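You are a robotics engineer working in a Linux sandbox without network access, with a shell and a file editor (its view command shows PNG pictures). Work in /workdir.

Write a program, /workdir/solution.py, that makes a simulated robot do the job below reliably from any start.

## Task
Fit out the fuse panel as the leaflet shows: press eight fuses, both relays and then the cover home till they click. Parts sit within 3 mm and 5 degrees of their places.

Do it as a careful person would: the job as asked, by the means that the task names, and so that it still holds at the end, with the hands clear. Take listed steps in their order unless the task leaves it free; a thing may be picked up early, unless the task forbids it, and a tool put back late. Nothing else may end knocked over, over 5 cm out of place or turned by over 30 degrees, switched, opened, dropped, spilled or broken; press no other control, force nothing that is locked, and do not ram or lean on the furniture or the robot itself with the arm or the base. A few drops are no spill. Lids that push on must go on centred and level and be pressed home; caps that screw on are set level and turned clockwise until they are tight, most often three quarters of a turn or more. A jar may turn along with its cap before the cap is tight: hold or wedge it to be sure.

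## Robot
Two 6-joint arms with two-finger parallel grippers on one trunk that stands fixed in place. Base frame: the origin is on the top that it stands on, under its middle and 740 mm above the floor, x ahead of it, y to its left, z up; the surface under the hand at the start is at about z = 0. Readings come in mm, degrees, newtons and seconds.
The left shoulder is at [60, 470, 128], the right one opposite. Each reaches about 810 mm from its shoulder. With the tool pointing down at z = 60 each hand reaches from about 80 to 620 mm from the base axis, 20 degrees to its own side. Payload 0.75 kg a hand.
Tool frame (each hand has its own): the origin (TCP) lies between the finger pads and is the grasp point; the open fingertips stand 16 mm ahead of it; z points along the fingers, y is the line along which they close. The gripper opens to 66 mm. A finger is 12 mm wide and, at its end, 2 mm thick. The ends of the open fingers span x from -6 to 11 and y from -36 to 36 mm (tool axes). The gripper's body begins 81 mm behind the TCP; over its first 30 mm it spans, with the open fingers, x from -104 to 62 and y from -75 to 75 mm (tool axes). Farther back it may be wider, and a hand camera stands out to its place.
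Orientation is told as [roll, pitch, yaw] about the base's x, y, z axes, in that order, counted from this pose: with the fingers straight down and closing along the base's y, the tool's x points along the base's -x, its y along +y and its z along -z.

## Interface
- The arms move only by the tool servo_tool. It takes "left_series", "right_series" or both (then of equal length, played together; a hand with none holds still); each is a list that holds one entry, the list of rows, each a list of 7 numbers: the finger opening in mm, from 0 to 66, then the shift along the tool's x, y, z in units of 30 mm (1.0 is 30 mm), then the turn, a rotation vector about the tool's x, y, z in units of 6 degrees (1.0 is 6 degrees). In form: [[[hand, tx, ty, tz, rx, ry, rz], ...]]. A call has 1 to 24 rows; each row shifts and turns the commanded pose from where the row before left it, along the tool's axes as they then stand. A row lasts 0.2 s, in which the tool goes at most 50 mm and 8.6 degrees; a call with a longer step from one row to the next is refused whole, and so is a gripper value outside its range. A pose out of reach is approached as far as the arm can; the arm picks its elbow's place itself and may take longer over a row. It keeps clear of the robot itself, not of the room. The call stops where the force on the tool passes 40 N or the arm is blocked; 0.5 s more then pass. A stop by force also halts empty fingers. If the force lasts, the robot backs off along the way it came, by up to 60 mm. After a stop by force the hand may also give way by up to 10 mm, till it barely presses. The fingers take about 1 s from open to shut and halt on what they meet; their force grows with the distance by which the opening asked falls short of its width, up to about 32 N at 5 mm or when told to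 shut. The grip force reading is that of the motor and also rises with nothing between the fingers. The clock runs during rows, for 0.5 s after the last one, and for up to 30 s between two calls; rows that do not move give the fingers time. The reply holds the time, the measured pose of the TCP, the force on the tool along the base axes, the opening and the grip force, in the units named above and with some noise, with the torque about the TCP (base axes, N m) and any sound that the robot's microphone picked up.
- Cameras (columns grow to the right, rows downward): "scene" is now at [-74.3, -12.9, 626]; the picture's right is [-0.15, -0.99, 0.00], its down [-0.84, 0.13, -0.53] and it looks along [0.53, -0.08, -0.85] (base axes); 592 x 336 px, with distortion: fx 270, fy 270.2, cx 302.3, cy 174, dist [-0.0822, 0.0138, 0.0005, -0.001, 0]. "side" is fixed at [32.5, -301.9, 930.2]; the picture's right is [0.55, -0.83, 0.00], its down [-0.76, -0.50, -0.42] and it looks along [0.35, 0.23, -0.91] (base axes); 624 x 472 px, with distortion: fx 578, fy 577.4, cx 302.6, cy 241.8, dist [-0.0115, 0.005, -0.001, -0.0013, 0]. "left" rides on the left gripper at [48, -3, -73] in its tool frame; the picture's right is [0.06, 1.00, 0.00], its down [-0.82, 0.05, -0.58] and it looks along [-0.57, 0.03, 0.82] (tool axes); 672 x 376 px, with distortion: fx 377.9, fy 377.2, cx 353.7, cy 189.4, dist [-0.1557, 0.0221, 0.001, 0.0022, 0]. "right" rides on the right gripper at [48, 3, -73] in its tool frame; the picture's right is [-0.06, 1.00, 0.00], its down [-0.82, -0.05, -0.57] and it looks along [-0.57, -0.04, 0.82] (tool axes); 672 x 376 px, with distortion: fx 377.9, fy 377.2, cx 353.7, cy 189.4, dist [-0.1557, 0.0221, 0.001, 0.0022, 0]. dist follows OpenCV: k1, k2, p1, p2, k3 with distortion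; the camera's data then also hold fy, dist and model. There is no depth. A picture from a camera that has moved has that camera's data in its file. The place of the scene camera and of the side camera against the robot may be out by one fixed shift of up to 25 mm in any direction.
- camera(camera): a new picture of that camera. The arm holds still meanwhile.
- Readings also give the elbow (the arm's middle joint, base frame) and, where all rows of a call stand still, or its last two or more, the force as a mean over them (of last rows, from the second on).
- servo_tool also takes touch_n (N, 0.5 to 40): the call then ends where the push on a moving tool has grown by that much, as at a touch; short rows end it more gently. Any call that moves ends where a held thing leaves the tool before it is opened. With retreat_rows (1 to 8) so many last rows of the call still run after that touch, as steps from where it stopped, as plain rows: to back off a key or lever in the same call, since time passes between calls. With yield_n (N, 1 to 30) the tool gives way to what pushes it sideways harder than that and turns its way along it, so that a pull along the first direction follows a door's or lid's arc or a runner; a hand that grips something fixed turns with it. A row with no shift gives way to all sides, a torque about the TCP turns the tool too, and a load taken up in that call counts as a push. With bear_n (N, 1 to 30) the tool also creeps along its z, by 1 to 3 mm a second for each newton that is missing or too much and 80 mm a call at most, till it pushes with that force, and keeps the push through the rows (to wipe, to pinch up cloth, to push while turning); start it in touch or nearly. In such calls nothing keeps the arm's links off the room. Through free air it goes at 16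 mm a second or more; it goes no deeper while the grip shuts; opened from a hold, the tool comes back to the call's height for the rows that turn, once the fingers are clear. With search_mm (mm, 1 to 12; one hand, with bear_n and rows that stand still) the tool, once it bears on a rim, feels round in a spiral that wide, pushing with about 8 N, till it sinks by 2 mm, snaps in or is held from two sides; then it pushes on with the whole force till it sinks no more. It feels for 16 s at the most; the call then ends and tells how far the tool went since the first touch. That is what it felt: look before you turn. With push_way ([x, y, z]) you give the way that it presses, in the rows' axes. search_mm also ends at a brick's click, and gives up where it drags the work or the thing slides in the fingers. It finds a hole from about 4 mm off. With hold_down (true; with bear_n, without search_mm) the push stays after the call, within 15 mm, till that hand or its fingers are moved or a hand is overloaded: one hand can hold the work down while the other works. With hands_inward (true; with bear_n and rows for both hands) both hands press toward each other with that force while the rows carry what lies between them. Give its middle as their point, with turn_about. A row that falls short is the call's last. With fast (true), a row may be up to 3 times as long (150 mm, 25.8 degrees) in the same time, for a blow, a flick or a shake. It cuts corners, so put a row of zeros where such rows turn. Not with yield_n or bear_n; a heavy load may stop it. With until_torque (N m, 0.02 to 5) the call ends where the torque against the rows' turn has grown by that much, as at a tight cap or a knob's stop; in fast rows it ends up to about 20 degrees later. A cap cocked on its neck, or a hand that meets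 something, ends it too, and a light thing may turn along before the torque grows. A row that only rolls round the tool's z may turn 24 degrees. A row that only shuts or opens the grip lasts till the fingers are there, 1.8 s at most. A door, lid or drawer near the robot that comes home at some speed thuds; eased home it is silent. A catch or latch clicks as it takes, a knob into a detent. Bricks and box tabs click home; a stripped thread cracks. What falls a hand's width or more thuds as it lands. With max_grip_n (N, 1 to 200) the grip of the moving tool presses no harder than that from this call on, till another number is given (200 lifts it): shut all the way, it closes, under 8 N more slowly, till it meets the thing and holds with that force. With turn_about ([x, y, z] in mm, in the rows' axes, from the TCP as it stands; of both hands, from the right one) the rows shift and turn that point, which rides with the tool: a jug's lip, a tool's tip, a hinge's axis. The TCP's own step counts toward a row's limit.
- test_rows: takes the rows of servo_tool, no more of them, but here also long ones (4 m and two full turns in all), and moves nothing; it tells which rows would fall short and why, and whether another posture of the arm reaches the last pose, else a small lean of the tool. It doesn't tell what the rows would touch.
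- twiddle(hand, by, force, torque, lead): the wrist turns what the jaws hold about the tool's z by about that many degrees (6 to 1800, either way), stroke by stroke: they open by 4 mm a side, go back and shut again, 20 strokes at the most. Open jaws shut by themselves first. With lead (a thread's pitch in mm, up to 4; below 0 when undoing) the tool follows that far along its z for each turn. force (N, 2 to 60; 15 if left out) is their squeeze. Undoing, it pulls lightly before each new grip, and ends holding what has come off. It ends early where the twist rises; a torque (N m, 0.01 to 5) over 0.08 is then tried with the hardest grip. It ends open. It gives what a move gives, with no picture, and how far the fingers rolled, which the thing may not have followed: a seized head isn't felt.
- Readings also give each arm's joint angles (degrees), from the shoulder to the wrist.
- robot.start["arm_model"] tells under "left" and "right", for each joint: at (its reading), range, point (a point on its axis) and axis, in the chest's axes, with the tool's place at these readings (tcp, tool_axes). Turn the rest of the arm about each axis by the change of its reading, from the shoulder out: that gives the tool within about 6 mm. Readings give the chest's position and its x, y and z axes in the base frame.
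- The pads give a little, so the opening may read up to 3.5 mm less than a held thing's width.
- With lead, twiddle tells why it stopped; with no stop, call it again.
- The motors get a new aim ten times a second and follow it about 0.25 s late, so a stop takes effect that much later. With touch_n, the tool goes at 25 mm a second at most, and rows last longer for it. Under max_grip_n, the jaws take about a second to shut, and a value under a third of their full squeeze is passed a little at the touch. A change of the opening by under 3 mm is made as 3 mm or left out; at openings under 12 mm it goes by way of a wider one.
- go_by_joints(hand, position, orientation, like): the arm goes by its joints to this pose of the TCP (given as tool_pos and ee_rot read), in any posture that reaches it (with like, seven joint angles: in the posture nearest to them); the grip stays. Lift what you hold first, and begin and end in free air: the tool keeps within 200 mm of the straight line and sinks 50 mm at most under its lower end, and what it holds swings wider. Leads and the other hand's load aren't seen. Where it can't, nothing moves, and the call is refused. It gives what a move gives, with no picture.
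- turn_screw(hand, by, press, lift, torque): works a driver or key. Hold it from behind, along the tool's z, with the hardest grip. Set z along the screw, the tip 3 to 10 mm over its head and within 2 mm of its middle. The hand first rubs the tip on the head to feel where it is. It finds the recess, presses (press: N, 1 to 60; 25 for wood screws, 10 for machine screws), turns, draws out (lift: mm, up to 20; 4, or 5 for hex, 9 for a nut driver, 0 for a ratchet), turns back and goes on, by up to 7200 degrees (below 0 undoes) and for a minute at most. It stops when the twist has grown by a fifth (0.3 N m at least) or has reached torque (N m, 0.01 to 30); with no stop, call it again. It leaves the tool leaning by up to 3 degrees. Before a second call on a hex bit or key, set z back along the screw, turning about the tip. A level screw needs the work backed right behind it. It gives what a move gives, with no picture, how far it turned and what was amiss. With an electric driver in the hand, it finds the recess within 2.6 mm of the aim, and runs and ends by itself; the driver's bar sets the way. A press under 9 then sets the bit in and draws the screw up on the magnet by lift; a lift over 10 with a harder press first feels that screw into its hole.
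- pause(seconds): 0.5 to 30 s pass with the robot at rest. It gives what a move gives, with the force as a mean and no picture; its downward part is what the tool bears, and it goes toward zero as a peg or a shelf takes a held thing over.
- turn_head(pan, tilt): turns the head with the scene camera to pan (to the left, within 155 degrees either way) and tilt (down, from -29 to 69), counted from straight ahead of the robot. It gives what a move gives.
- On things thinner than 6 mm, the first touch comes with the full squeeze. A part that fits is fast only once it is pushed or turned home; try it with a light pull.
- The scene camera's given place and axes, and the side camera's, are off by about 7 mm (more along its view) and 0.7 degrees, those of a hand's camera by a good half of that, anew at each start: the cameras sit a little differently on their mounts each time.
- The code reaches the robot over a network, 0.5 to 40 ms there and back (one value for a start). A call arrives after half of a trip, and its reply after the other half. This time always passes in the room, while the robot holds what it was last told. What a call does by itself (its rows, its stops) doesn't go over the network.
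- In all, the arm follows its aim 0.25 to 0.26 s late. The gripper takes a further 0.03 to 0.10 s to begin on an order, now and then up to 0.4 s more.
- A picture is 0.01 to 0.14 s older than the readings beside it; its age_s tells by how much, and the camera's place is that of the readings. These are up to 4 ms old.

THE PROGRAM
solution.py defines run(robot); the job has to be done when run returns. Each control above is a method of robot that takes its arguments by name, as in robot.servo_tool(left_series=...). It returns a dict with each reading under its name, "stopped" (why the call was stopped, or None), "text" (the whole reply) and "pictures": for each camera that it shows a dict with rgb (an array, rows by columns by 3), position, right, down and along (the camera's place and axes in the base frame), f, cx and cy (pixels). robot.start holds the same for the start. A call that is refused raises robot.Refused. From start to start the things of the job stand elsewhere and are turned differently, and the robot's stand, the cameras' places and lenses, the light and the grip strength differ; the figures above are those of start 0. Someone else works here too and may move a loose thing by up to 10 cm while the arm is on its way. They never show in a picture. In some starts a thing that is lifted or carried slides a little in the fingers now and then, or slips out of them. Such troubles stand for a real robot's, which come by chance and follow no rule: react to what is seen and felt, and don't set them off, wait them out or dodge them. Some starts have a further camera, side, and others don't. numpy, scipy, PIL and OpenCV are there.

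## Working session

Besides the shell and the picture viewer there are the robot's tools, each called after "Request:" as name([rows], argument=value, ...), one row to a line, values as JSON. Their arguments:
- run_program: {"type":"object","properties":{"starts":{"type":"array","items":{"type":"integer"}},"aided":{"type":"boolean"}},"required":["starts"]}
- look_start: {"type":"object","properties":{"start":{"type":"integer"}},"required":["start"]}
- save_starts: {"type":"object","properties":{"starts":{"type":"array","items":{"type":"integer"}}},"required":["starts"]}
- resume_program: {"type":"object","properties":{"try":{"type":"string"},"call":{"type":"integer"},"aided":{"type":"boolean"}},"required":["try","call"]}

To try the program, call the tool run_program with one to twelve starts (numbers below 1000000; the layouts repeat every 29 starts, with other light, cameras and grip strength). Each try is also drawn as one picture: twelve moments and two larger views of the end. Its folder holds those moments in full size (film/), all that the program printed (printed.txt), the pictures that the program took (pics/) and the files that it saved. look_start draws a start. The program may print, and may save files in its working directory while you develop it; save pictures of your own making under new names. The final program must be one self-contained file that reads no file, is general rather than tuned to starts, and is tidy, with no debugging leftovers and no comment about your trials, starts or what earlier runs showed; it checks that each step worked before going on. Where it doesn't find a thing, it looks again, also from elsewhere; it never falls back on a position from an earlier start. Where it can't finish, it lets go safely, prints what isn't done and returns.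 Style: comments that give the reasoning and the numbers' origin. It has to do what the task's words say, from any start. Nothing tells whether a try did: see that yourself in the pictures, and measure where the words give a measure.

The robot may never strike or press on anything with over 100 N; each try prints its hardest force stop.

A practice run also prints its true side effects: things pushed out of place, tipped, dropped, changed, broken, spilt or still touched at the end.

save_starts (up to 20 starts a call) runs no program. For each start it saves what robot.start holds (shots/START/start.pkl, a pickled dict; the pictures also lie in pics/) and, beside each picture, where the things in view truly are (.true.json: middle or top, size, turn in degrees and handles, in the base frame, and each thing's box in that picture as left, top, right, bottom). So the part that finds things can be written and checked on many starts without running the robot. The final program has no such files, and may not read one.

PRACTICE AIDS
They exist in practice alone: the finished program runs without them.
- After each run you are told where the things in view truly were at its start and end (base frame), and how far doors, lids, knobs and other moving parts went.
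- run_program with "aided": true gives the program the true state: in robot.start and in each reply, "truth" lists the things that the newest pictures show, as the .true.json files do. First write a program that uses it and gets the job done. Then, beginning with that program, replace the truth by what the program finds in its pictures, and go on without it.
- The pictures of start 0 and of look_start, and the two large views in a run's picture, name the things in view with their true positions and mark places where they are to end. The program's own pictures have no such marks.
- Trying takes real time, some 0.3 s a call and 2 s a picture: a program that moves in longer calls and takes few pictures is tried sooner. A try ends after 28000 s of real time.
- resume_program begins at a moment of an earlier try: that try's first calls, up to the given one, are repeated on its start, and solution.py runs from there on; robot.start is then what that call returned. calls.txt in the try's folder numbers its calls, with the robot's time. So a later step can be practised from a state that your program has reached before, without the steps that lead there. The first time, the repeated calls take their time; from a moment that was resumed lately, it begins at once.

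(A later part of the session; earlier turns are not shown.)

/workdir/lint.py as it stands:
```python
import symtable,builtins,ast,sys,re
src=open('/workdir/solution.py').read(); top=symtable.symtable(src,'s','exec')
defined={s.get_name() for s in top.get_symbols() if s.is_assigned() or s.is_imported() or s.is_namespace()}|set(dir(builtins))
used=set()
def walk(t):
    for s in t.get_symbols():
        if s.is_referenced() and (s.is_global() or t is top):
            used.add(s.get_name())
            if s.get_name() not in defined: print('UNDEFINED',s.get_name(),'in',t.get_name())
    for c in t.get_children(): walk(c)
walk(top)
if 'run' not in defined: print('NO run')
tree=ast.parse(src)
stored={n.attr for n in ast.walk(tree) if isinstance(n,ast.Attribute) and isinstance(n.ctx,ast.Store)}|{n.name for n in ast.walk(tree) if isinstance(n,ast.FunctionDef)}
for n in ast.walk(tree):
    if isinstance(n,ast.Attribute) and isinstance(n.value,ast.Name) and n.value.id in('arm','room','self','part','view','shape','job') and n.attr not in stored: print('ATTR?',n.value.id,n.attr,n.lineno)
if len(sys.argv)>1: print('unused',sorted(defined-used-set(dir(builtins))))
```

```bash
cd /workdir && wc -l src/*.py && cat build.sh && ls runs | tail -5
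```

```text
    87 src/a_geom.py
    61 src/b_view.py
   103 src/c_panel.py
    52 src/d_chain.py
   255 src/e_arm.py
    77 src/f_outline.py
   179 src/g_room.py
   179 src/h_plan.py
    53 src/i_ready.py
   108 src/j_parts.py
    91 src/k_locate.py
    72 src/l_fixtures.py
   142 src/m_survey.py
    78 src/n_choose.py
    91 src/n_fallen.py
   299 src/o_handle.py
    77 src/p_cover.py
   210 src/q_job.py
    26 src/x_drop.py
    36 src/x_exp.py
    70 src/x_log.py
     4 src/x_m1.py
     4 src/x_m2.py
    28 src/x_m3.py
    16 src/x_rel.py
    10 src/x_tilt.py
  2408 total
#!/bin/bash
# build.sh [x_*.py ...] : debug build;  build.sh final : tidy build
cd /workdir
if [ "$1" = final ]; then cat src/[a-v]_*.py | sed '/#D$/d' > solution.py
else cat src/[a-v]_*.py $(for f in "$@"; do echo src/$f; done) > solution.py; fi
python3 -m py_compile solution.py; python3 lint.py
044_start150
044_start151
044_start152
045_start148
045_start151
```

```bash
cd /workdir && cp -r src bak/src_045 && cat src/a_geom.py src/b_view.py src/c_panel.py src/d_chain.py
```

```text
from itertools import cycle, islice, product

import cv2
import numpy as np
from scipy import ndimage
from scipy.spatial.transform import Rotation

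# ---------------------------------------------------------------- geometry
# Lengths are in mm and angles in radians unless a name says otherwise. A pose is a 4 x 4 matrix.

DEG = np.pi / 180
X, Y, Z = np.eye(3)


def vec(*values):
    return np.array(values, float)


def rot(rotvec):
    return cv2.Rodrigues(np.asarray(rotvec, float))[0]


def rotvec(matrix):
    return Rotation.from_matrix(matrix).as_rotvec()


def pose(matrix=np.eye(3), place=(0, 0, 0)):
    result = np.eye(4)
    result[:3, :3] = matrix
    result[:3, 3] = place
    return result


def flat_pose(x, y, yaw, z=0.0):
    return pose(rot(Z * yaw), (x, y, z))


def inv(p):
    return pose(p[:3, :3].T, -p[:3, :3].T @ p[:3, 3])


def apply(p, points):
    return np.asarray(points, float) @ p[:3, :3].T + p[:3, 3]


def shifted(p, shift):
    return pose(p[:3, :3], p[:3, 3] + shift)


def nudged(p, step):
    """The pose shifted by step[:3] and turned by step[3:], both along its own axes."""
    return p @ pose(rot(step[3:]), step[:3])


def difference(a, b):
    """The step for which nudged(a, step) is b."""
    d = inv(a) @ b
    return np.r_[d[:3, 3], rotvec(d[:3, :3])]


def yaw_of(p):
    return np.arctan2(p[1, 0], p[0, 0])


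def norm(v):
    return np.linalg.norm(v, axis=-1)


def pointing_down(yaw=0.0, lean=0.0):
    """Tool axes with the fingers down; lean > 0 lifts the side of the hand's camera."""
    return rot(Z * yaw) @ rot(Y * (np.pi + lean))


def solve(residuals, start, steps, rounds=8, soft=None):
    """Gauss-Newton with numeric slopes; residuals beyond `soft` lose their weight (Cauchy)."""
    x = np.array(start, float)
    steps = np.broadcast_to(steps, x.shape)
    for _ in range(rounds):
        r = residuals(x)
        slopes = np.array([residuals(x + d) - r for d in np.diag(steps)]).T
        weight = np.ones_like(r) if soft is None else 1 / np.sqrt(1 + (r / soft) ** 2)
        change = np.linalg.lstsq(slopes * weight[:, None], -r * weight, rcond=None)[0]
        x += change * steps
        if np.abs(change).max() < 0.1:
            break
    return x



# ---------------------------------------------------------------- pictures

class View:
    """A picture, its lens, and the camera's pose: `given` by the robot, `pose` as best known."""

    def __init__(self, picture):
        self.rgb = picture["rgb"].astype(np.float32)
        self.focal = vec(picture["f"], picture["fy"])
        self.middle = vec(picture["cx"], picture["cy"])
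        self.dist = np.array(picture["dist"], float)
        axes = np.column_stack([picture[key] for key in ("right", "down", "along")])
        self.given = self.pose = pose(rot(rotvec(axes)), picture["position"])
        self.tone = None  # the picture in units of the bare table's colour
        self.clear = np.ones(self.rgb.shape[:2], np.float32)  # 0 where the fingers hide the scene

    def project(self, points, camera=None):
        local = apply(inv(self.pose if camera is None else camera), points)
        depth = np.maximum(local[..., 2], 1e-3)
        x, y = local[..., 0] / depth, local[..., 1] / depth
        r2 = np.minimum(x * x + y * y, 2.5)  # beyond the picture's corners the lens model folds back
        k1, k2, p1, p2, k3 = self.dist
        radial = 1 + r2 * (k1 + r2 * (k2 + r2 * k3))
        bent = np.stack([x * radial + 2 * p1 * x * y + p2 * (r2 + 2 * x * x),
                         y * radial + 2 * p2 * x * y + p1 * (r2 + 2 * y * y)], -1)
        return np.clip(bent * self.focal + self.middle, -9999, 9999)

    def rays(self, pixels):
        """Lines of sight in the camera's axes, of depth 1."""
        bent = (np.asarray(pixels, float) - self.middle) / self.focal
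        flat = cv2.undistortPointsIter(bent.reshape(-1, 1, 2), np.eye(3), self.dist, None, None,
                                       (cv2.TERM_CRITERIA_COUNT, 30, 0))[:, 0]
        return np.c_[flat, np.ones(len(flat))].reshape(bent.shape[:-1] + (3,))

    def hit(self, pixels, height):
        rays = self.rays(pixels) @ self.pose[:3, :3].T
        return self.pose[:3, 3] + rays * ((height - self.pose[2, 3]) / rays[..., 2:])

    def shows(self, pixels):
        """Which of a list of pixels lie in the picture and beside the fingers."""
        return read_at(self.clear, pixels[None])[0] > 0.99 if len(pixels) else np.zeros(0, bool)

    def sample(self, image, points):
        """An image of this view's size, read at a grid of points in the room; 0 outside the picture."""
        return read_at(image, self.project(points))


def read_at(image, pixels):
    return cv2.remap(image, pixels.astype(np.float32), None, cv2.INTER_LINEAR)


def grid(x_span, y_span, step, height):
    """Points of a level plane: rows go along x, columns along y."""
    x, y = np.meshgrid(np.arange(x_span[0], x_span[1] + step / 2, step),
                       np.arange(y_span[0], y_span[1] + step / 2, step), indexing="ij")
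    return np.stack([x, y, np.full(x.shape, float(height))], -1)


def within(points, centre, half):
    return (np.abs(points[..., :len(half)] - centre) <= half).all(-1)


# ---------------------------------------------------------------- the panel
# The panel is screwed down, so it serves as the frame of the room: the origin is on the table
# under its middle, x points away from the robot, y to the left. All sizes were measured in
# rectified pictures.

PLATE_TOP = 40.0
PLATE, TIER, BOARD = vec(51, 94), vec(57, 100), vec(72, 118)  # half sizes of its three steps
FAR, NEAR = 30.0, -17.0  # x of the two rows of sockets

# The leaflet's steps 2 to 4 in its order: the part and the middle of its socket.
SOCKETS = [("green", FAR, -27), ("orange", FAR, 6), ("blue", FAR, 39), ("red", FAR, 72),
           ("blue", NEAR, -27), ("red", NEAR, 6), ("yellow", NEAR, 39), ("brown", NEAR, 72),
           ("relay", FAR, -68), ("relay", NEAR, -68)]

# The white words by the sockets are sharp landmarks: x and y of the ink's centroid, y of the
# word's middle, and its length. All are 7 mm high, and each pair of rows is one label.
WORDS = np.array([
    (21.22, 72.67, 72.4, 17.8), (12.89, 72.37, 72.4, 13.0),  # PUMP 10 A
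    (21.02, 39.52, 39.4, 21.1), (12.92, 39.55, 39.5, 13.0),  # FRIDGE 15 A
    (20.97, 6.34, 6.3, 17.3), (12.79, 6.43, 6.4, 9.6),  # HOOD 5 A
    (20.87, -26.89, -26.8, 16.5), (12.84, -26.62, -26.8, 13.8),  # SLIDE 30 A
    (16.65, -67.72, -68.0, 17.9), (8.19, -67.41, -68.0, 18.6),  # PUMP RELAY
    (-26.21, 71.98, 72.3, 21.3), (-34.50, 71.96, 72.4, 14.5),  # LIGHTS 7.5 A
    (-25.90, 39.56, 39.3, 14.5), (-34.52, 39.95, 39.6, 13.9),  # STEP 20 A
    (-26.20, 6.19, 6.4, 10.9), (-34.45, 6.29, 6.3, 13.1),  # FAN 10 A
    (-26.15, -26.76, -26.7, 22.5), (-34.45, -26.76, -26.8, 13.0),  # HEATER 15 A
    (-30.44, -67.79, -68.0, 14.5), (-38.74, -67.36, -68.0, 18.6)])  # STEP RELAY


def match_panel(view, x_span, y_span, yaws, scales=(1.0,)):
    """Lay the picture flat and slide a drawing of the ten labels over its small bright spots.

    Returns the correlation, the panel's pose and the scale at which it fits best.
    """
    step, half = 2.0, vec(56, 100)
    stencil = grid(*np.c_[-half, half], step, PLATE_TOP)
    area = grid(x_span + half[0] * vec(-1, 1), y_span + half[1] * vec(-1, 1), step, PLATE_TOP)
    light = view.sample(cv2.GaussianBlur(view.rgb.min(2), (0, 0), 0.8), area) + 8
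    ground = cv2.morphologyEx(light, cv2.MORPH_OPEN, np.ones((11, 11)))  # 22 mm: higher than a label
    ink = np.clip(np.log(light / ground), 0, 0.7) * (view.sample(view.clear, area) > 0.99)
    best = 0.0, np.eye(4), 1.0
    for yaw in yaws:
        for scale in scales:
            local = stencil @ rot(Z * yaw) / scale
            drawing = np.any([within(local, (x, y), (4, length / 2)) for x, _, y, length in WORDS], axis=0)
            scores = cv2.matchTemplate(ink, cv2.GaussianBlur(np.float32(drawing), (0, 0), 1), cv2.TM_CCOEFF_NORMED)
            row, column = np.unravel_index(scores.argmax(), scores.shape)
            if scores.max() > best[0]:
                best = scores.max(), flat_pose(x_span[0] + row * step, y_span[0] + column * step, yaw), scale
    return best


def sight_words(view, rough):
    """Centroids of the words (if rough: of whole labels) that are in full view: (points, pixels)."""
    white = view.rgb.min(2)  # coloured fuses are dark in their weakest channel
    points, pixels = [], []
    for words in WORDS.reshape(-1, 2 if rough else 1, 4):
        x, y = np.average(words[:, :2], axis=0, weights=words[:, 3])
        half = vec(np.ptp(words[:, 0]) / 2 + 3.5, words[:, 3].max() / 2)
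        middle = vec(words[:, 0].mean(), words[0, 2])
        reach = half + (vec(6, 5) if rough else vec(0.6, 2))  # lines are 1.2 apart, labels over 10
        window = grid(*np.c_[middle - reach, middle + reach], 0.25, PLATE_TOP)
        if view.sample(view.clear, window)[within(window, middle, half + 0.5)].min() < 0.99:
            continue
        patch = view.sample(white, window) * (view.sample(view.clear, window) > 0.99)
        ground, peak = np.percentile(patch[patch > 0], (15, 97))
        ink = np.clip((patch - ground) / (peak - ground + 1) - 0.2, 0, 0.6)
        inked = window[ink > 0.25][:, :2]
        # A word that is partly hidden, or has something bright beside it, has the wrong size.
        if peak < 1.35 * ground or not len(inked) or np.abs(np.ptp(inked, axis=0) - 2 * half).max() > (4 if rough else 1.3):
            continue
        points.append((x, y, PLATE_TOP))
        pixels.append(view.project(np.average(window.reshape(-1, 3), axis=0, weights=ink.ravel())))
    return np.reshape(points, (-1, 3)), np.reshape(pixels, (-1, 2))


def fit_camera(view, doubt, passes):
    """Correct view.pose by the words, given its doubt (mm, radians). Returns how many words agree."""
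    before, spread = view.pose, np.repeat(doubt, 3)
    for rough in passes:
        points, pixels = sight_words(view, rough)
        if not len(points):
            return 0
        # In pixels: the picture's grain, and 0.15 mm for uneven light on the word.
        noise = np.hypot(0.3, 0.15 * view.focal[0] / norm(points - before[:3, 3])) * (5 if rough else 1)

        def residuals(step):
            return np.r_[((view.project(points, nudged(before, step)) - pixels) / noise[:, None]).ravel(), step / spread]

        steps, soft = np.repeat((0.05, 2e-4), 3), np.r_[np.full(pixels.size, 2), np.full(6, np.inf)]
        start = solve(residuals, difference(before, view.pose), steps, 2)
        view.pose = nudged(before, solve(residuals, start, steps, soft=soft))
    return int((norm(view.project(points) - pixels) < 3.3 * noise).sum())


def lock_on(view):
    """Find the camera's pose from the panel when it may be off by several cm and degrees."""
    _, seen, scale = match_panel(view, (-70, 70), (-70, 70), np.arange(-9, 10, 3) * DEG, (0.92, 0.96, 1, 1.04, 1.08))
    view.pose = inv(seen) @ view.pose
    view.pose[:3, 3] = (view.pose[:3, 3] - Z * PLATE_TOP) / scale + Z * PLATE_TOP
    return fit_camera(view, (30, 6 * DEG), (True, True, True, False, False))

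# ---------------------------------------------------------------- arms

class Chain:
    """One arm as waist, shoulder, elbow and a roll-pitch-roll wrist, with sizes from arm_model.

    Joint values are those of the right arm; the left one, its mirror image, counts three of them
    the other way round.
    """

    def __init__(self, model, chest):
        used = [0, 1, 3, 4, 5, 6]
        points = np.array(model["point"])[used]
        mirror = np.sign(model["axis"][0][2])
        self.shoulder = points[1] + chest
        upper, fore = points[2] - points[1], points[4] - points[2]
        self.lengths = norm(upper), norm(fore), norm(model["tcp"] - points[4])
        self.crank = np.arccos(upper[2] / norm(upper)) * np.sign(upper[:2] @ fore[:2]) - model["at"][1] * DEG
        limits = np.array(model["range"])[used] * vec(mirror, 1, 1, mirror, 1, mirror)[:, None] * DEG
        self.low, self.high = limits.min(1), limits.max(1)
        # Turned 76.8 degrees inward the arm meets the robot's body (test_rows says so).
        self.low[0], self.high[0] = sorted(vec(-60, 76.6) * mirror * DEG)

    def elbow(self, q):
        return self.shoulder + rot(Z * q[0]) @ rot(Y * (q[1] + self.crank)) @ Z * self.lengths[0]

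    def forward(self, q):
        fore = rot(Z * q[0]) @ rot(Y * (q[1] + q[2]))
        axes = fore @ rot(Z * q[3]) @ rot(Y * q[4]) @ rot(Z * q[5])
        return pose(axes, self.elbow(q) + fore[:, 2] * self.lengths[1] + axes[:, 2] * self.lengths[2])

    def joints(self, p):
        """Joint values with the elbow up and the wrist bent down; a wrist out of reach is pulled in."""
        upper, fore, hand = self.lengths
        wrist = p[:3, 3] - p[:3, 2] * hand - self.shoulder
        span = min(norm(wrist), upper + fore - 1e-6)
        slope = np.arctan2(norm(wrist[:2]), wrist[2])
        at_shoulder = np.arccos(np.clip((upper ** 2 + span ** 2 - fore ** 2) / (2 * upper * span), -1, 1))
        at_wrist = np.arccos(np.clip((fore ** 2 + span ** 2 - upper ** 2) / (2 * fore * span), -1, 1))
        waist, lift = np.arctan2(wrist[1], wrist[0]), slope - at_shoulder - self.crank
        m = (rot(Z * waist) @ rot(Y * (slope + at_wrist))).T @ p[:3, :3]
        return vec(waist, lift, slope + at_wrist - lift, np.arctan2(m[1, 2], m[0, 2]),
                   np.arccos(np.clip(m[2, 2], -1, 1)), np.arctan2(m[2, 1], -m[2, 0]))

    def margin(self, q):
        """How far the joints are from their stops, a stretched elbow and a straight wrist.

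        The waist counts threefold: it bears no weight, and a degree of it moves the hand a long way.
        """
        stops = np.minimum(q - self.low, self.high - q) * vec(3, 1, 1, 1, 1, 1)
        return min(stops.min(), q[2] - self.crank - 14 * DEG, q[4] - 15 * DEG)
```

```bash
cd /workdir && cat src/e_arm.py src/f_outline.py
```

```text
class Setback(Exception):
    """A step did not work out; the caller makes the arm safe, looks again and tries anew."""


OPEN = 66.0
FULL_GRIP, LIGHT_GRIP = 200, 8  # in N; held by two corners, a part squirts out of the full one
TIP_HALF = 5.0  # a finger ends in a straight edge 10 mm long, along the hand's x
TIPS = vec(3.4, 0, 15.2)  # the middle of those edges in the tool's frame, as the hands' cameras measure it

# Outline of a finger, measured in the other hand's pictures: depth behind the tip, x from and to,
# and y of the inner and outer face beyond half the opening.
FINGER = np.array([(0, -5, 5, 0, 1.5), (25, -15, 13, 1.5, 13), (45, -23, 22, 3, 22), (65, -31, 34, 5, 24),
                   (85, -33, 34, 6, 24)])

# Joint stiffness in N mm per radian, from the force readings against the joints' lag.
STIFFNESS = vec(400, 150, 250, 100, 200, 50) * 1e3

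# Friction lets a joint stand still while its aim turns round; this is a little under that angle.
SLACK = vec(0.25, 1.0, 0.6, 0, 0, 0) * DEG


class Arm:
    """An arm with its camera. Its `hand` pose lies in the panel's frame, midway between the tips.

    The readings are off by some mm and degrees, so the hand is reckoned through a model that is
    fitted to views of the panel: base pose, an offset for each joint, and the camera's mount. The
    tips are then measured in the camera's own picture, which ties them to all that it sees.
    """

    def __init__(self, robot, side, room):
        self.robot, self.side, self.room = robot, side, room
        self.chain = Chain(robot.start["arm_model"][side], robot.start["chest position"])
        self.clicks = 0
        self.read(robot.start)
        self.given_mount = inv(self.chain.forward(self.q)) @ View(robot.start["pictures"][side]).given
        self.first_base = room.robot_base
        self.model = np.zeros(18)
        self.base, self.offsets, self.mount = self.unpack(self.model)
        self.tips = inv(self.given_mount) @ pose(place=TIPS)  # the hand's pose as the camera sees it
        self.tips_doubt = 8.0
        self.trim = np.eye(4)  # what the last close look at the panel adds to the model
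        self.sightings, self.brightest, self.grey = [], 0, 128
        self.gap_aim, self.squeeze = OPEN, FULL_GRIP
        self.sag = np.zeros(6)  # how far the joints' aims have to lead just to bear the arm's weight
        self.unreached = []  # places that it failed to get to for a picture; it shuns its own links, for one
        self.held, self.load = None, np.zeros((0, 3))  # the thing in the fingers, and points on it in the hand's frame
        self.resume()

    # ---- model

    def unpack(self, model):
        return nudged(np.eye(4), model[:6]) @ self.first_base, model[6:12], nudged(self.given_mount, model[12:])

    def camera_at(self, q):
        return self.trim @ self.base @ self.chain.forward(q + self.offsets) @ self.mount

    def hand_at(self, q):
        return self.camera_at(q) @ self.tips

    def joints_for(self, hand):
        return self.chain.joints(inv(self.trim @ self.base) @ hand @ inv(self.mount @ self.tips)) - self.offsets

    @property
    def hand(self):
        return self.hand_at(self.q)

    def learn(self, view):
        """Take in one more view whose pose is known from the panel."""
        self.sightings.append((self.q, view.pose))
        self.fit_model()

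    def fit_model(self):
        """The views alone leave the camera's mount unsure by 4 mm; the tips' known place pins it down."""
        # Doubts: the first guess of the panel on a level table, the joints' zeros, the mount.
        doubt = np.r_[30, 30, 2, vec(0.2, 0.2, 4, 2, 2, 2, 2, 2, 2) * DEG, 6, 6, 6, vec(0.6, 0.6, 0.6) * DEG]
        scatter = np.repeat((0.8, 0.27 * DEG), 3)

        def residuals(model):
            base, offsets, mount = self.unpack(model)
            misses = [difference(seen @ self.tips, base @ self.chain.forward(q + offsets) @ mount @ self.tips) / scatter
                      for q, seen in self.sightings]
            return np.r_[np.ravel(misses), ((mount @ self.tips)[:3, 3] - TIPS) / self.tips_doubt, model / doubt]

        self.model = solve(residuals, self.model, doubt / 100, 3)
        if len(self.sightings) > 4:  # enough to outvote a bad one
            self.model = solve(residuals, self.model, doubt / 100, 4, 3)
        self.base, self.offsets, self.mount = self.unpack(self.model)

    # ---- seeing

    def framed(self, picture, gap):
        """A view of this hand's camera, with the fingers at that opening masked out."""
        view = View(picture)
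        view.pose = self.camera_at(self.q)
        for way in (-1, 1):
            outline = np.array([[(x, way * (gap / 2 + y), -row[0]) for x in row[1:3] for y in row[3:]] for row in FINGER])
            for piece in zip(outline, outline[1:]):
                ahead = np.maximum(apply(self.tips, np.vstack(piece)), (-np.inf, -np.inf, 6))  # their roots lie beside the lens
                pixels = view.project(ahead, np.eye(4))
                cv2.fillConvexPoly(view.clear, cv2.convexHull(pixels.round().astype(np.int32)), 0)
        margin = 2 * int(4 * self.tips_doubt) + 1  # a mm at the tips is four pixels
        view.clear = cv2.erode(view.clear, np.ones((margin, margin)))
        return view

    def look(self):
        reply = self.robot.camera(camera=self.side)
        self.listen(reply)
        view = self.framed(reply["pictures"][self.side], self.gap + (self.held is not None))
        if self.gap > OPEN - 1:
            self.brightest = np.maximum(self.brightest, view.rgb.mean(2))
        colour = self.room.table_colour(view)
        self.grey = self.grey if colour is None else colour
        view.tone = view.rgb / np.float32(self.grey)
        return view

    def find_tips(self, view):
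        """Measure the open fingers' tips: they are what stayed dark in all pictures so far."""
        corners = []
        for way in (-1, 1):
            expected = view.project(apply(self.tips, (TIP_HALF, way * OPEN / 2, 0)), np.eye(4))
            window = expected + grid((-70, 70), (-70, 70), 0.25, 0)[..., :2]
            patch = cv2.GaussianBlur(read_at(self.brightest, window), (0, 0), 1.5)
            dark, light = np.percentile(patch, (8, 70))
            labels, _ = ndimage.label(patch < (dark + light) / 2)
            finger = window[labels == np.bincount(labels[labels > 0], minlength=2).argmax()]
            if light < 1.5 * dark or not len(finger):
                return False
            corners.append(finger[np.argmax(finger @ vec(-way, -1))] + vec(-way, -1) * 0.4)  # blur rounds it off
        rays = view.rays(corners)
        depths, miss = np.linalg.lstsq(np.c_[-rays[0], rays[1]], OPEN * self.tips[:3, 1], rcond=None)[:2]
        found = pose(self.tips[:3, :3], depths @ rays / 2 - TIP_HALF * self.tips[:3, 0])
        if miss[0] > 1.5 ** 2 or norm(difference(self.tips, found)) > 20:
            return False
        self.tips, self.tips_doubt = found, 0.5
        self.fit_model()
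        return True

    # ---- moving

    def listen(self, reply):
        self.clicks += any(sound in str(reply.get("heard")) for sound in ("snap", "click"))

    def read(self, reply):
        self.listen(reply)
        axes = Rotation.from_euler("xyz", reply[self.side + "_ee_rot"], degrees=True).as_matrix()
        self.q = self.chain.joints(pose(axes @ pointing_down(), reply[self.side + "_tool_pos"]))
        self.gap = reply[self.side + "_finger_gap"]
        self.force = np.array(reply[self.side + "_force"])
        self.reply = reply

    def resume(self):
        """Rows count from the robot's own aim, which a stop changes: set it to where the arm is."""
        tool = self.chain.forward(self.q)
        angles = Rotation.from_matrix(tool[:3, :3] @ pointing_down().T).as_euler("xyz", degrees=True)
        self.aim, self.slack = self.q, np.zeros(6)
        try:
            self.read(self.robot.go_by_joints(hand=self.side, position=tool[:3, 3].tolist(), orientation=angles.tolist(),
                                              like=self.reply[self.side + "_joint angles"]))
        except self.robot.Refused as refusal:
            print("The arm keeps its old aim, which is near:", refusal)

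    def play(self, path, gap=None):
        """Go through a list of joint values, in as many rows as the servo's limits ask for."""
        self.gap_aim = self.gap_aim if gap is None else float(np.clip(gap, 0, OPEN))
        rows = []
        for goal in np.clip(np.reshape(path, (-1, 6)), self.chain.low, self.chain.high):
            count = 1
            while True:
                poses = [self.chain.forward(q) for q in np.linspace(self.aim, goal, count + 1)]
                steps = np.array([difference(a, b) for a, b in zip(poses, poses[1:])])
                excess = max(norm(steps[:, :3]).max() / 40, norm(steps[:, 3:]).max() / (8.4 * DEG))
                if excess <= 1:
                    break
                count = max(count + 1, int(count * excess))
            rows += [[self.gap_aim, *(step[:3] / 30).tolist(), *(step[3:] / (6 * DEG)).tolist()] for step in steps]
            self.slack = np.clip(self.slack + goal - self.aim, -SLACK / 2, SLACK / 2)
            self.aim = goal
        for first in range(0, len(rows), 24):
            clicks = self.clicks
            self.read(self.robot.servo_tool(max_grip_n=self.squeeze, **{self.side + "_series": [rows[first:first + 24]]}))
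            if self.reply["stopped"] or "out of reach" in self.reply["text"]:
                stopped, clicked, self.aim = self.reply["stopped"], self.clicks > clicks, self.q
                if clicked or not stopped:
                    self.resume()
                if clicked:  # it was the jolt of a part going home
                    return
                raise Setback(stopped or "the arm fell short")

    def rest(self, rows=1, gap=None):
        self.play([self.aim] * rows, gap)

    def line(self, start, goal, pace=15.0):
        """Joint values along a straight way between two hand poses, `pace` mm a row."""
        step = difference(start, goal)
        count = int(np.ceil(max(norm(step[:3]) / pace, norm(step[3:]) / (4 * DEG), 1)))
        return [self.joints_for(nudged(start, step * k / count)) for k in range(1, count + 1)]

    def shift(self, by, pace=15.0, gap=None):
        aimed = self.hand_at(self.aim)
        self.play(self.line(aimed, shifted(aimed, by), pace), gap)

    def rise(self, height):
        """Go up, the first 20 mm by the shoulder alone.

        Told to go straight up, the elbow would start while the shoulder still takes up its slack.
        The hand would swerve by 7 mm, and tip over a part that stands between its fingers.
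        """
        lever = norm((self.chain.forward(self.q)[:3, 3] - self.chain.shoulder)[:2])
        turn = vec(0, 20 / lever + SLACK[1] / 2 + self.slack[1], 0, 0, 0, 0)
        self.play(np.linspace(self.aim, self.aim - turn, 4)[1:])
        if height > 20:
            self.shift(Z * (height - 20))

    def relax(self):
        """Take the strain out of the joints, so that the hand does not jump when it comes free."""
        self.play([self.q + self.sag])
        self.slack = np.zeros(6)

    def steer(self, goal):
        """Turn each joint by what it is off; one that turns round has its slack taken up as well."""
        hand = self.hand
        turn = rotvec(goal[:3, :3] @ hand[:3, :3].T)
        turn *= np.clip(1 - 0.4 * DEG / (norm(turn) + 1e-9), 0, 0.8)  # the servo is deaf to 0.4 degrees
        want = self.joints_for(pose(rot(turn) @ hand[:3, :3], goal[:3, 3])) - self.q
        take_up = (np.sign(want) * SLACK / 2 - self.slack) * np.clip(np.abs(want) / (0.08 * DEG), 0, 1)
        count = 1 + int(norm(goal[:3, 3] - hand[:3, 3]) / 10)
        self.play(np.linspace(self.aim + take_up, self.aim + take_up + want, count + 1)[1:])

    def sink(self, goal, within=0.6):
        """Come down onto a pose in shrinking steps, or onto what holds the hand up before.

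        The shoulder's slack is over a centimetre in height, so fine moves only ever go down.
        """
        for count in range(15):
            miss = self.hand[:3, 3] - goal[:3, 3]
            astray = norm(miss[:2]) - within
            if miss[2] < 0.5 and (astray < 0 or miss[2] < -0.5):
                break
            # A long drop swerves, so the hand gets into line while it is still over the neighbours, 10 mm high.
            keep = max(13 if miss[2] > 22 else min(0.3 * miss[2], 4), 2 * astray, min(6 * astray, 13) * (count < 6))
            drop = max(miss[2] - keep * (miss[2] > 1.5), 0)
            before = self.aim
            self.steer(shifted(goal, Z * (miss[2] - drop)))
            if self.force[2] > 8:  # friction alone reads under 6 N on the way down
                self.play([(before + self.aim) / 2])
                return
        self.sag = self.aim - self.q - self.slack

    def yielding(self, force, point):
        """How far to aim the joints ahead so that their springs push with `force` at `point`."""
        local = apply(inv(self.hand), point)
        slopes = [(apply(self.hand_at(self.q + d), local) - point) / 1e-4 for d in np.eye(6) * 1e-4]
        return np.array(slopes) @ force / STIFFNESS

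# ---------------------------------------------------------------- outlines

def corners_of(box):
    return np.array(np.meshgrid(*box, indexing="ij"), float).reshape(3, -1).T


def outline(view, corners, p):
    """Points on the silhouette of some convex solids at pose p, a few pixels apart, and the outward normals."""
    pixels = [view.project(apply(p, c)).astype(np.float32) for c in corners]
    hulls = [cv2.convexHull(uv, returnPoints=False)[:, 0] for uv in pixels]
    sides = []
    for uv, hull in zip(pixels, hulls):
        along = uv[np.roll(hull, -1)] - uv[hull]
        sides.append(along[:, ::-1] * vec(1, -1) / (norm(along)[:, None] + 1e-9))
    points, normals = [np.zeros((0, 3))], [np.zeros((0, 2))]
    for k, hull in enumerate(hulls):
        for a, b, normal in zip(hull, np.roll(hull, -1), sides[k]):
            length = norm(pixels[k][b] - pixels[k][a])
            if not 4 < length < 1000:
                continue
            share = np.linspace(2, length - 2, min(int(length / 2), 30))[:, None] / length
            line = corners[k][a] + share * (corners[k][b] - corners[k][a])
            just_outside = view.project(apply(p, line)) + 0.2 * normal
            for uv, other, outward in zip(pixels, hulls, sides):
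                covered = (((just_outside[:, None] - uv[other]) * outward).sum(-1) < 0).all(1)
                line, just_outside = line[~covered], just_outside[~covered]
            points.append(line)
            normals.append(np.tile(normal, (len(line), 1)))
    return np.vstack(points), np.vstack(normals)


def find_edges(image, pixels, normals, reach, floor):
    """Where, along each normal, an image of `how much like the thing` drops to nothing.

    The drop is judged against the level inside, so that a dim face counts as much as a bright one.
    Returns the offsets in pixels and whether a drop above `floor` was there.
    """
    steps = np.arange(-reach - 2, reach + 2.1, 0.5)
    lines = pixels[:, None] + normals[:, None] * steps[:, None]
    sideways = normals[:, None, ::-1] * vec(1, -1)
    profile = np.mean([read_at(image, lines + side * sideways) for side in (-1, 0, 1)], axis=0)
    drop = profile[:, :-8] - profile[:, 8:]
    slope = np.maximum(profile[:, :-2] - profile[:, 2:], 0)
    score = drop * slope[:, 3:-3] / (np.abs(profile[:, :-8]) + np.abs(profile[:, 8:]) + 4 * floor) ** 1.7
    best, each = score.argmax(1), np.arange(len(pixels))
    near = best[:, None] + np.arange(7)
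    weight = slope[each[:, None], near] ** 2 + 1e-12
    return (weight * steps[1:-1][near]).sum(1) / weight.sum(1), drop[each, best] > floor


def fit_outline(layers, prior, doubt, reaches, start=None):
    """The pose, near `prior` within `doubt` (six values along its axes), whose outlines fit best.

    A layer is (view, image, floor, solids). Returns the pose and, for each layer, the share of its
    visible outline that lies on an edge.
    """
    step = np.zeros(6) if start is None else difference(prior, start)
    for reach in reaches:
        sightings = []
        for view, image, floor, solids in layers:
            points, normals = outline(view, solids, nudged(prior, step))
            pixels = view.project(apply(nudged(prior, step), points))
            visible = view.shows(pixels)
            points, normals, pixels = points[visible], normals[visible], pixels[visible]
            offsets, found = find_edges(image, pixels, normals, reach, floor) if len(points) else (np.zeros(0), [])
            edges = pixels + normals * offsets[:, None]
            sightings.append((view, points[found], normals[found], edges[found], len(points)))

        def misses(s):
            p = nudged(prior, s)
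            return [((view.project(apply(p, points)) - edges) * normals).sum(1) for view, points, normals, edges, _ in sightings]

        noise, count = 0.2 + 0.15 * reach, sum(map(len, misses(step)))
        step = solve(lambda s: np.r_[np.concatenate(misses(s)) / noise, s / doubt], step, np.repeat((0.02, 1e-3), 3), 5,
                     np.r_[np.ones(count), np.full(6, 9)])
    return nudged(prior, step), [(np.abs(miss) < 1).sum() / max(seen[-1], 12) for miss, seen in zip(misses(step), sightings)]
```

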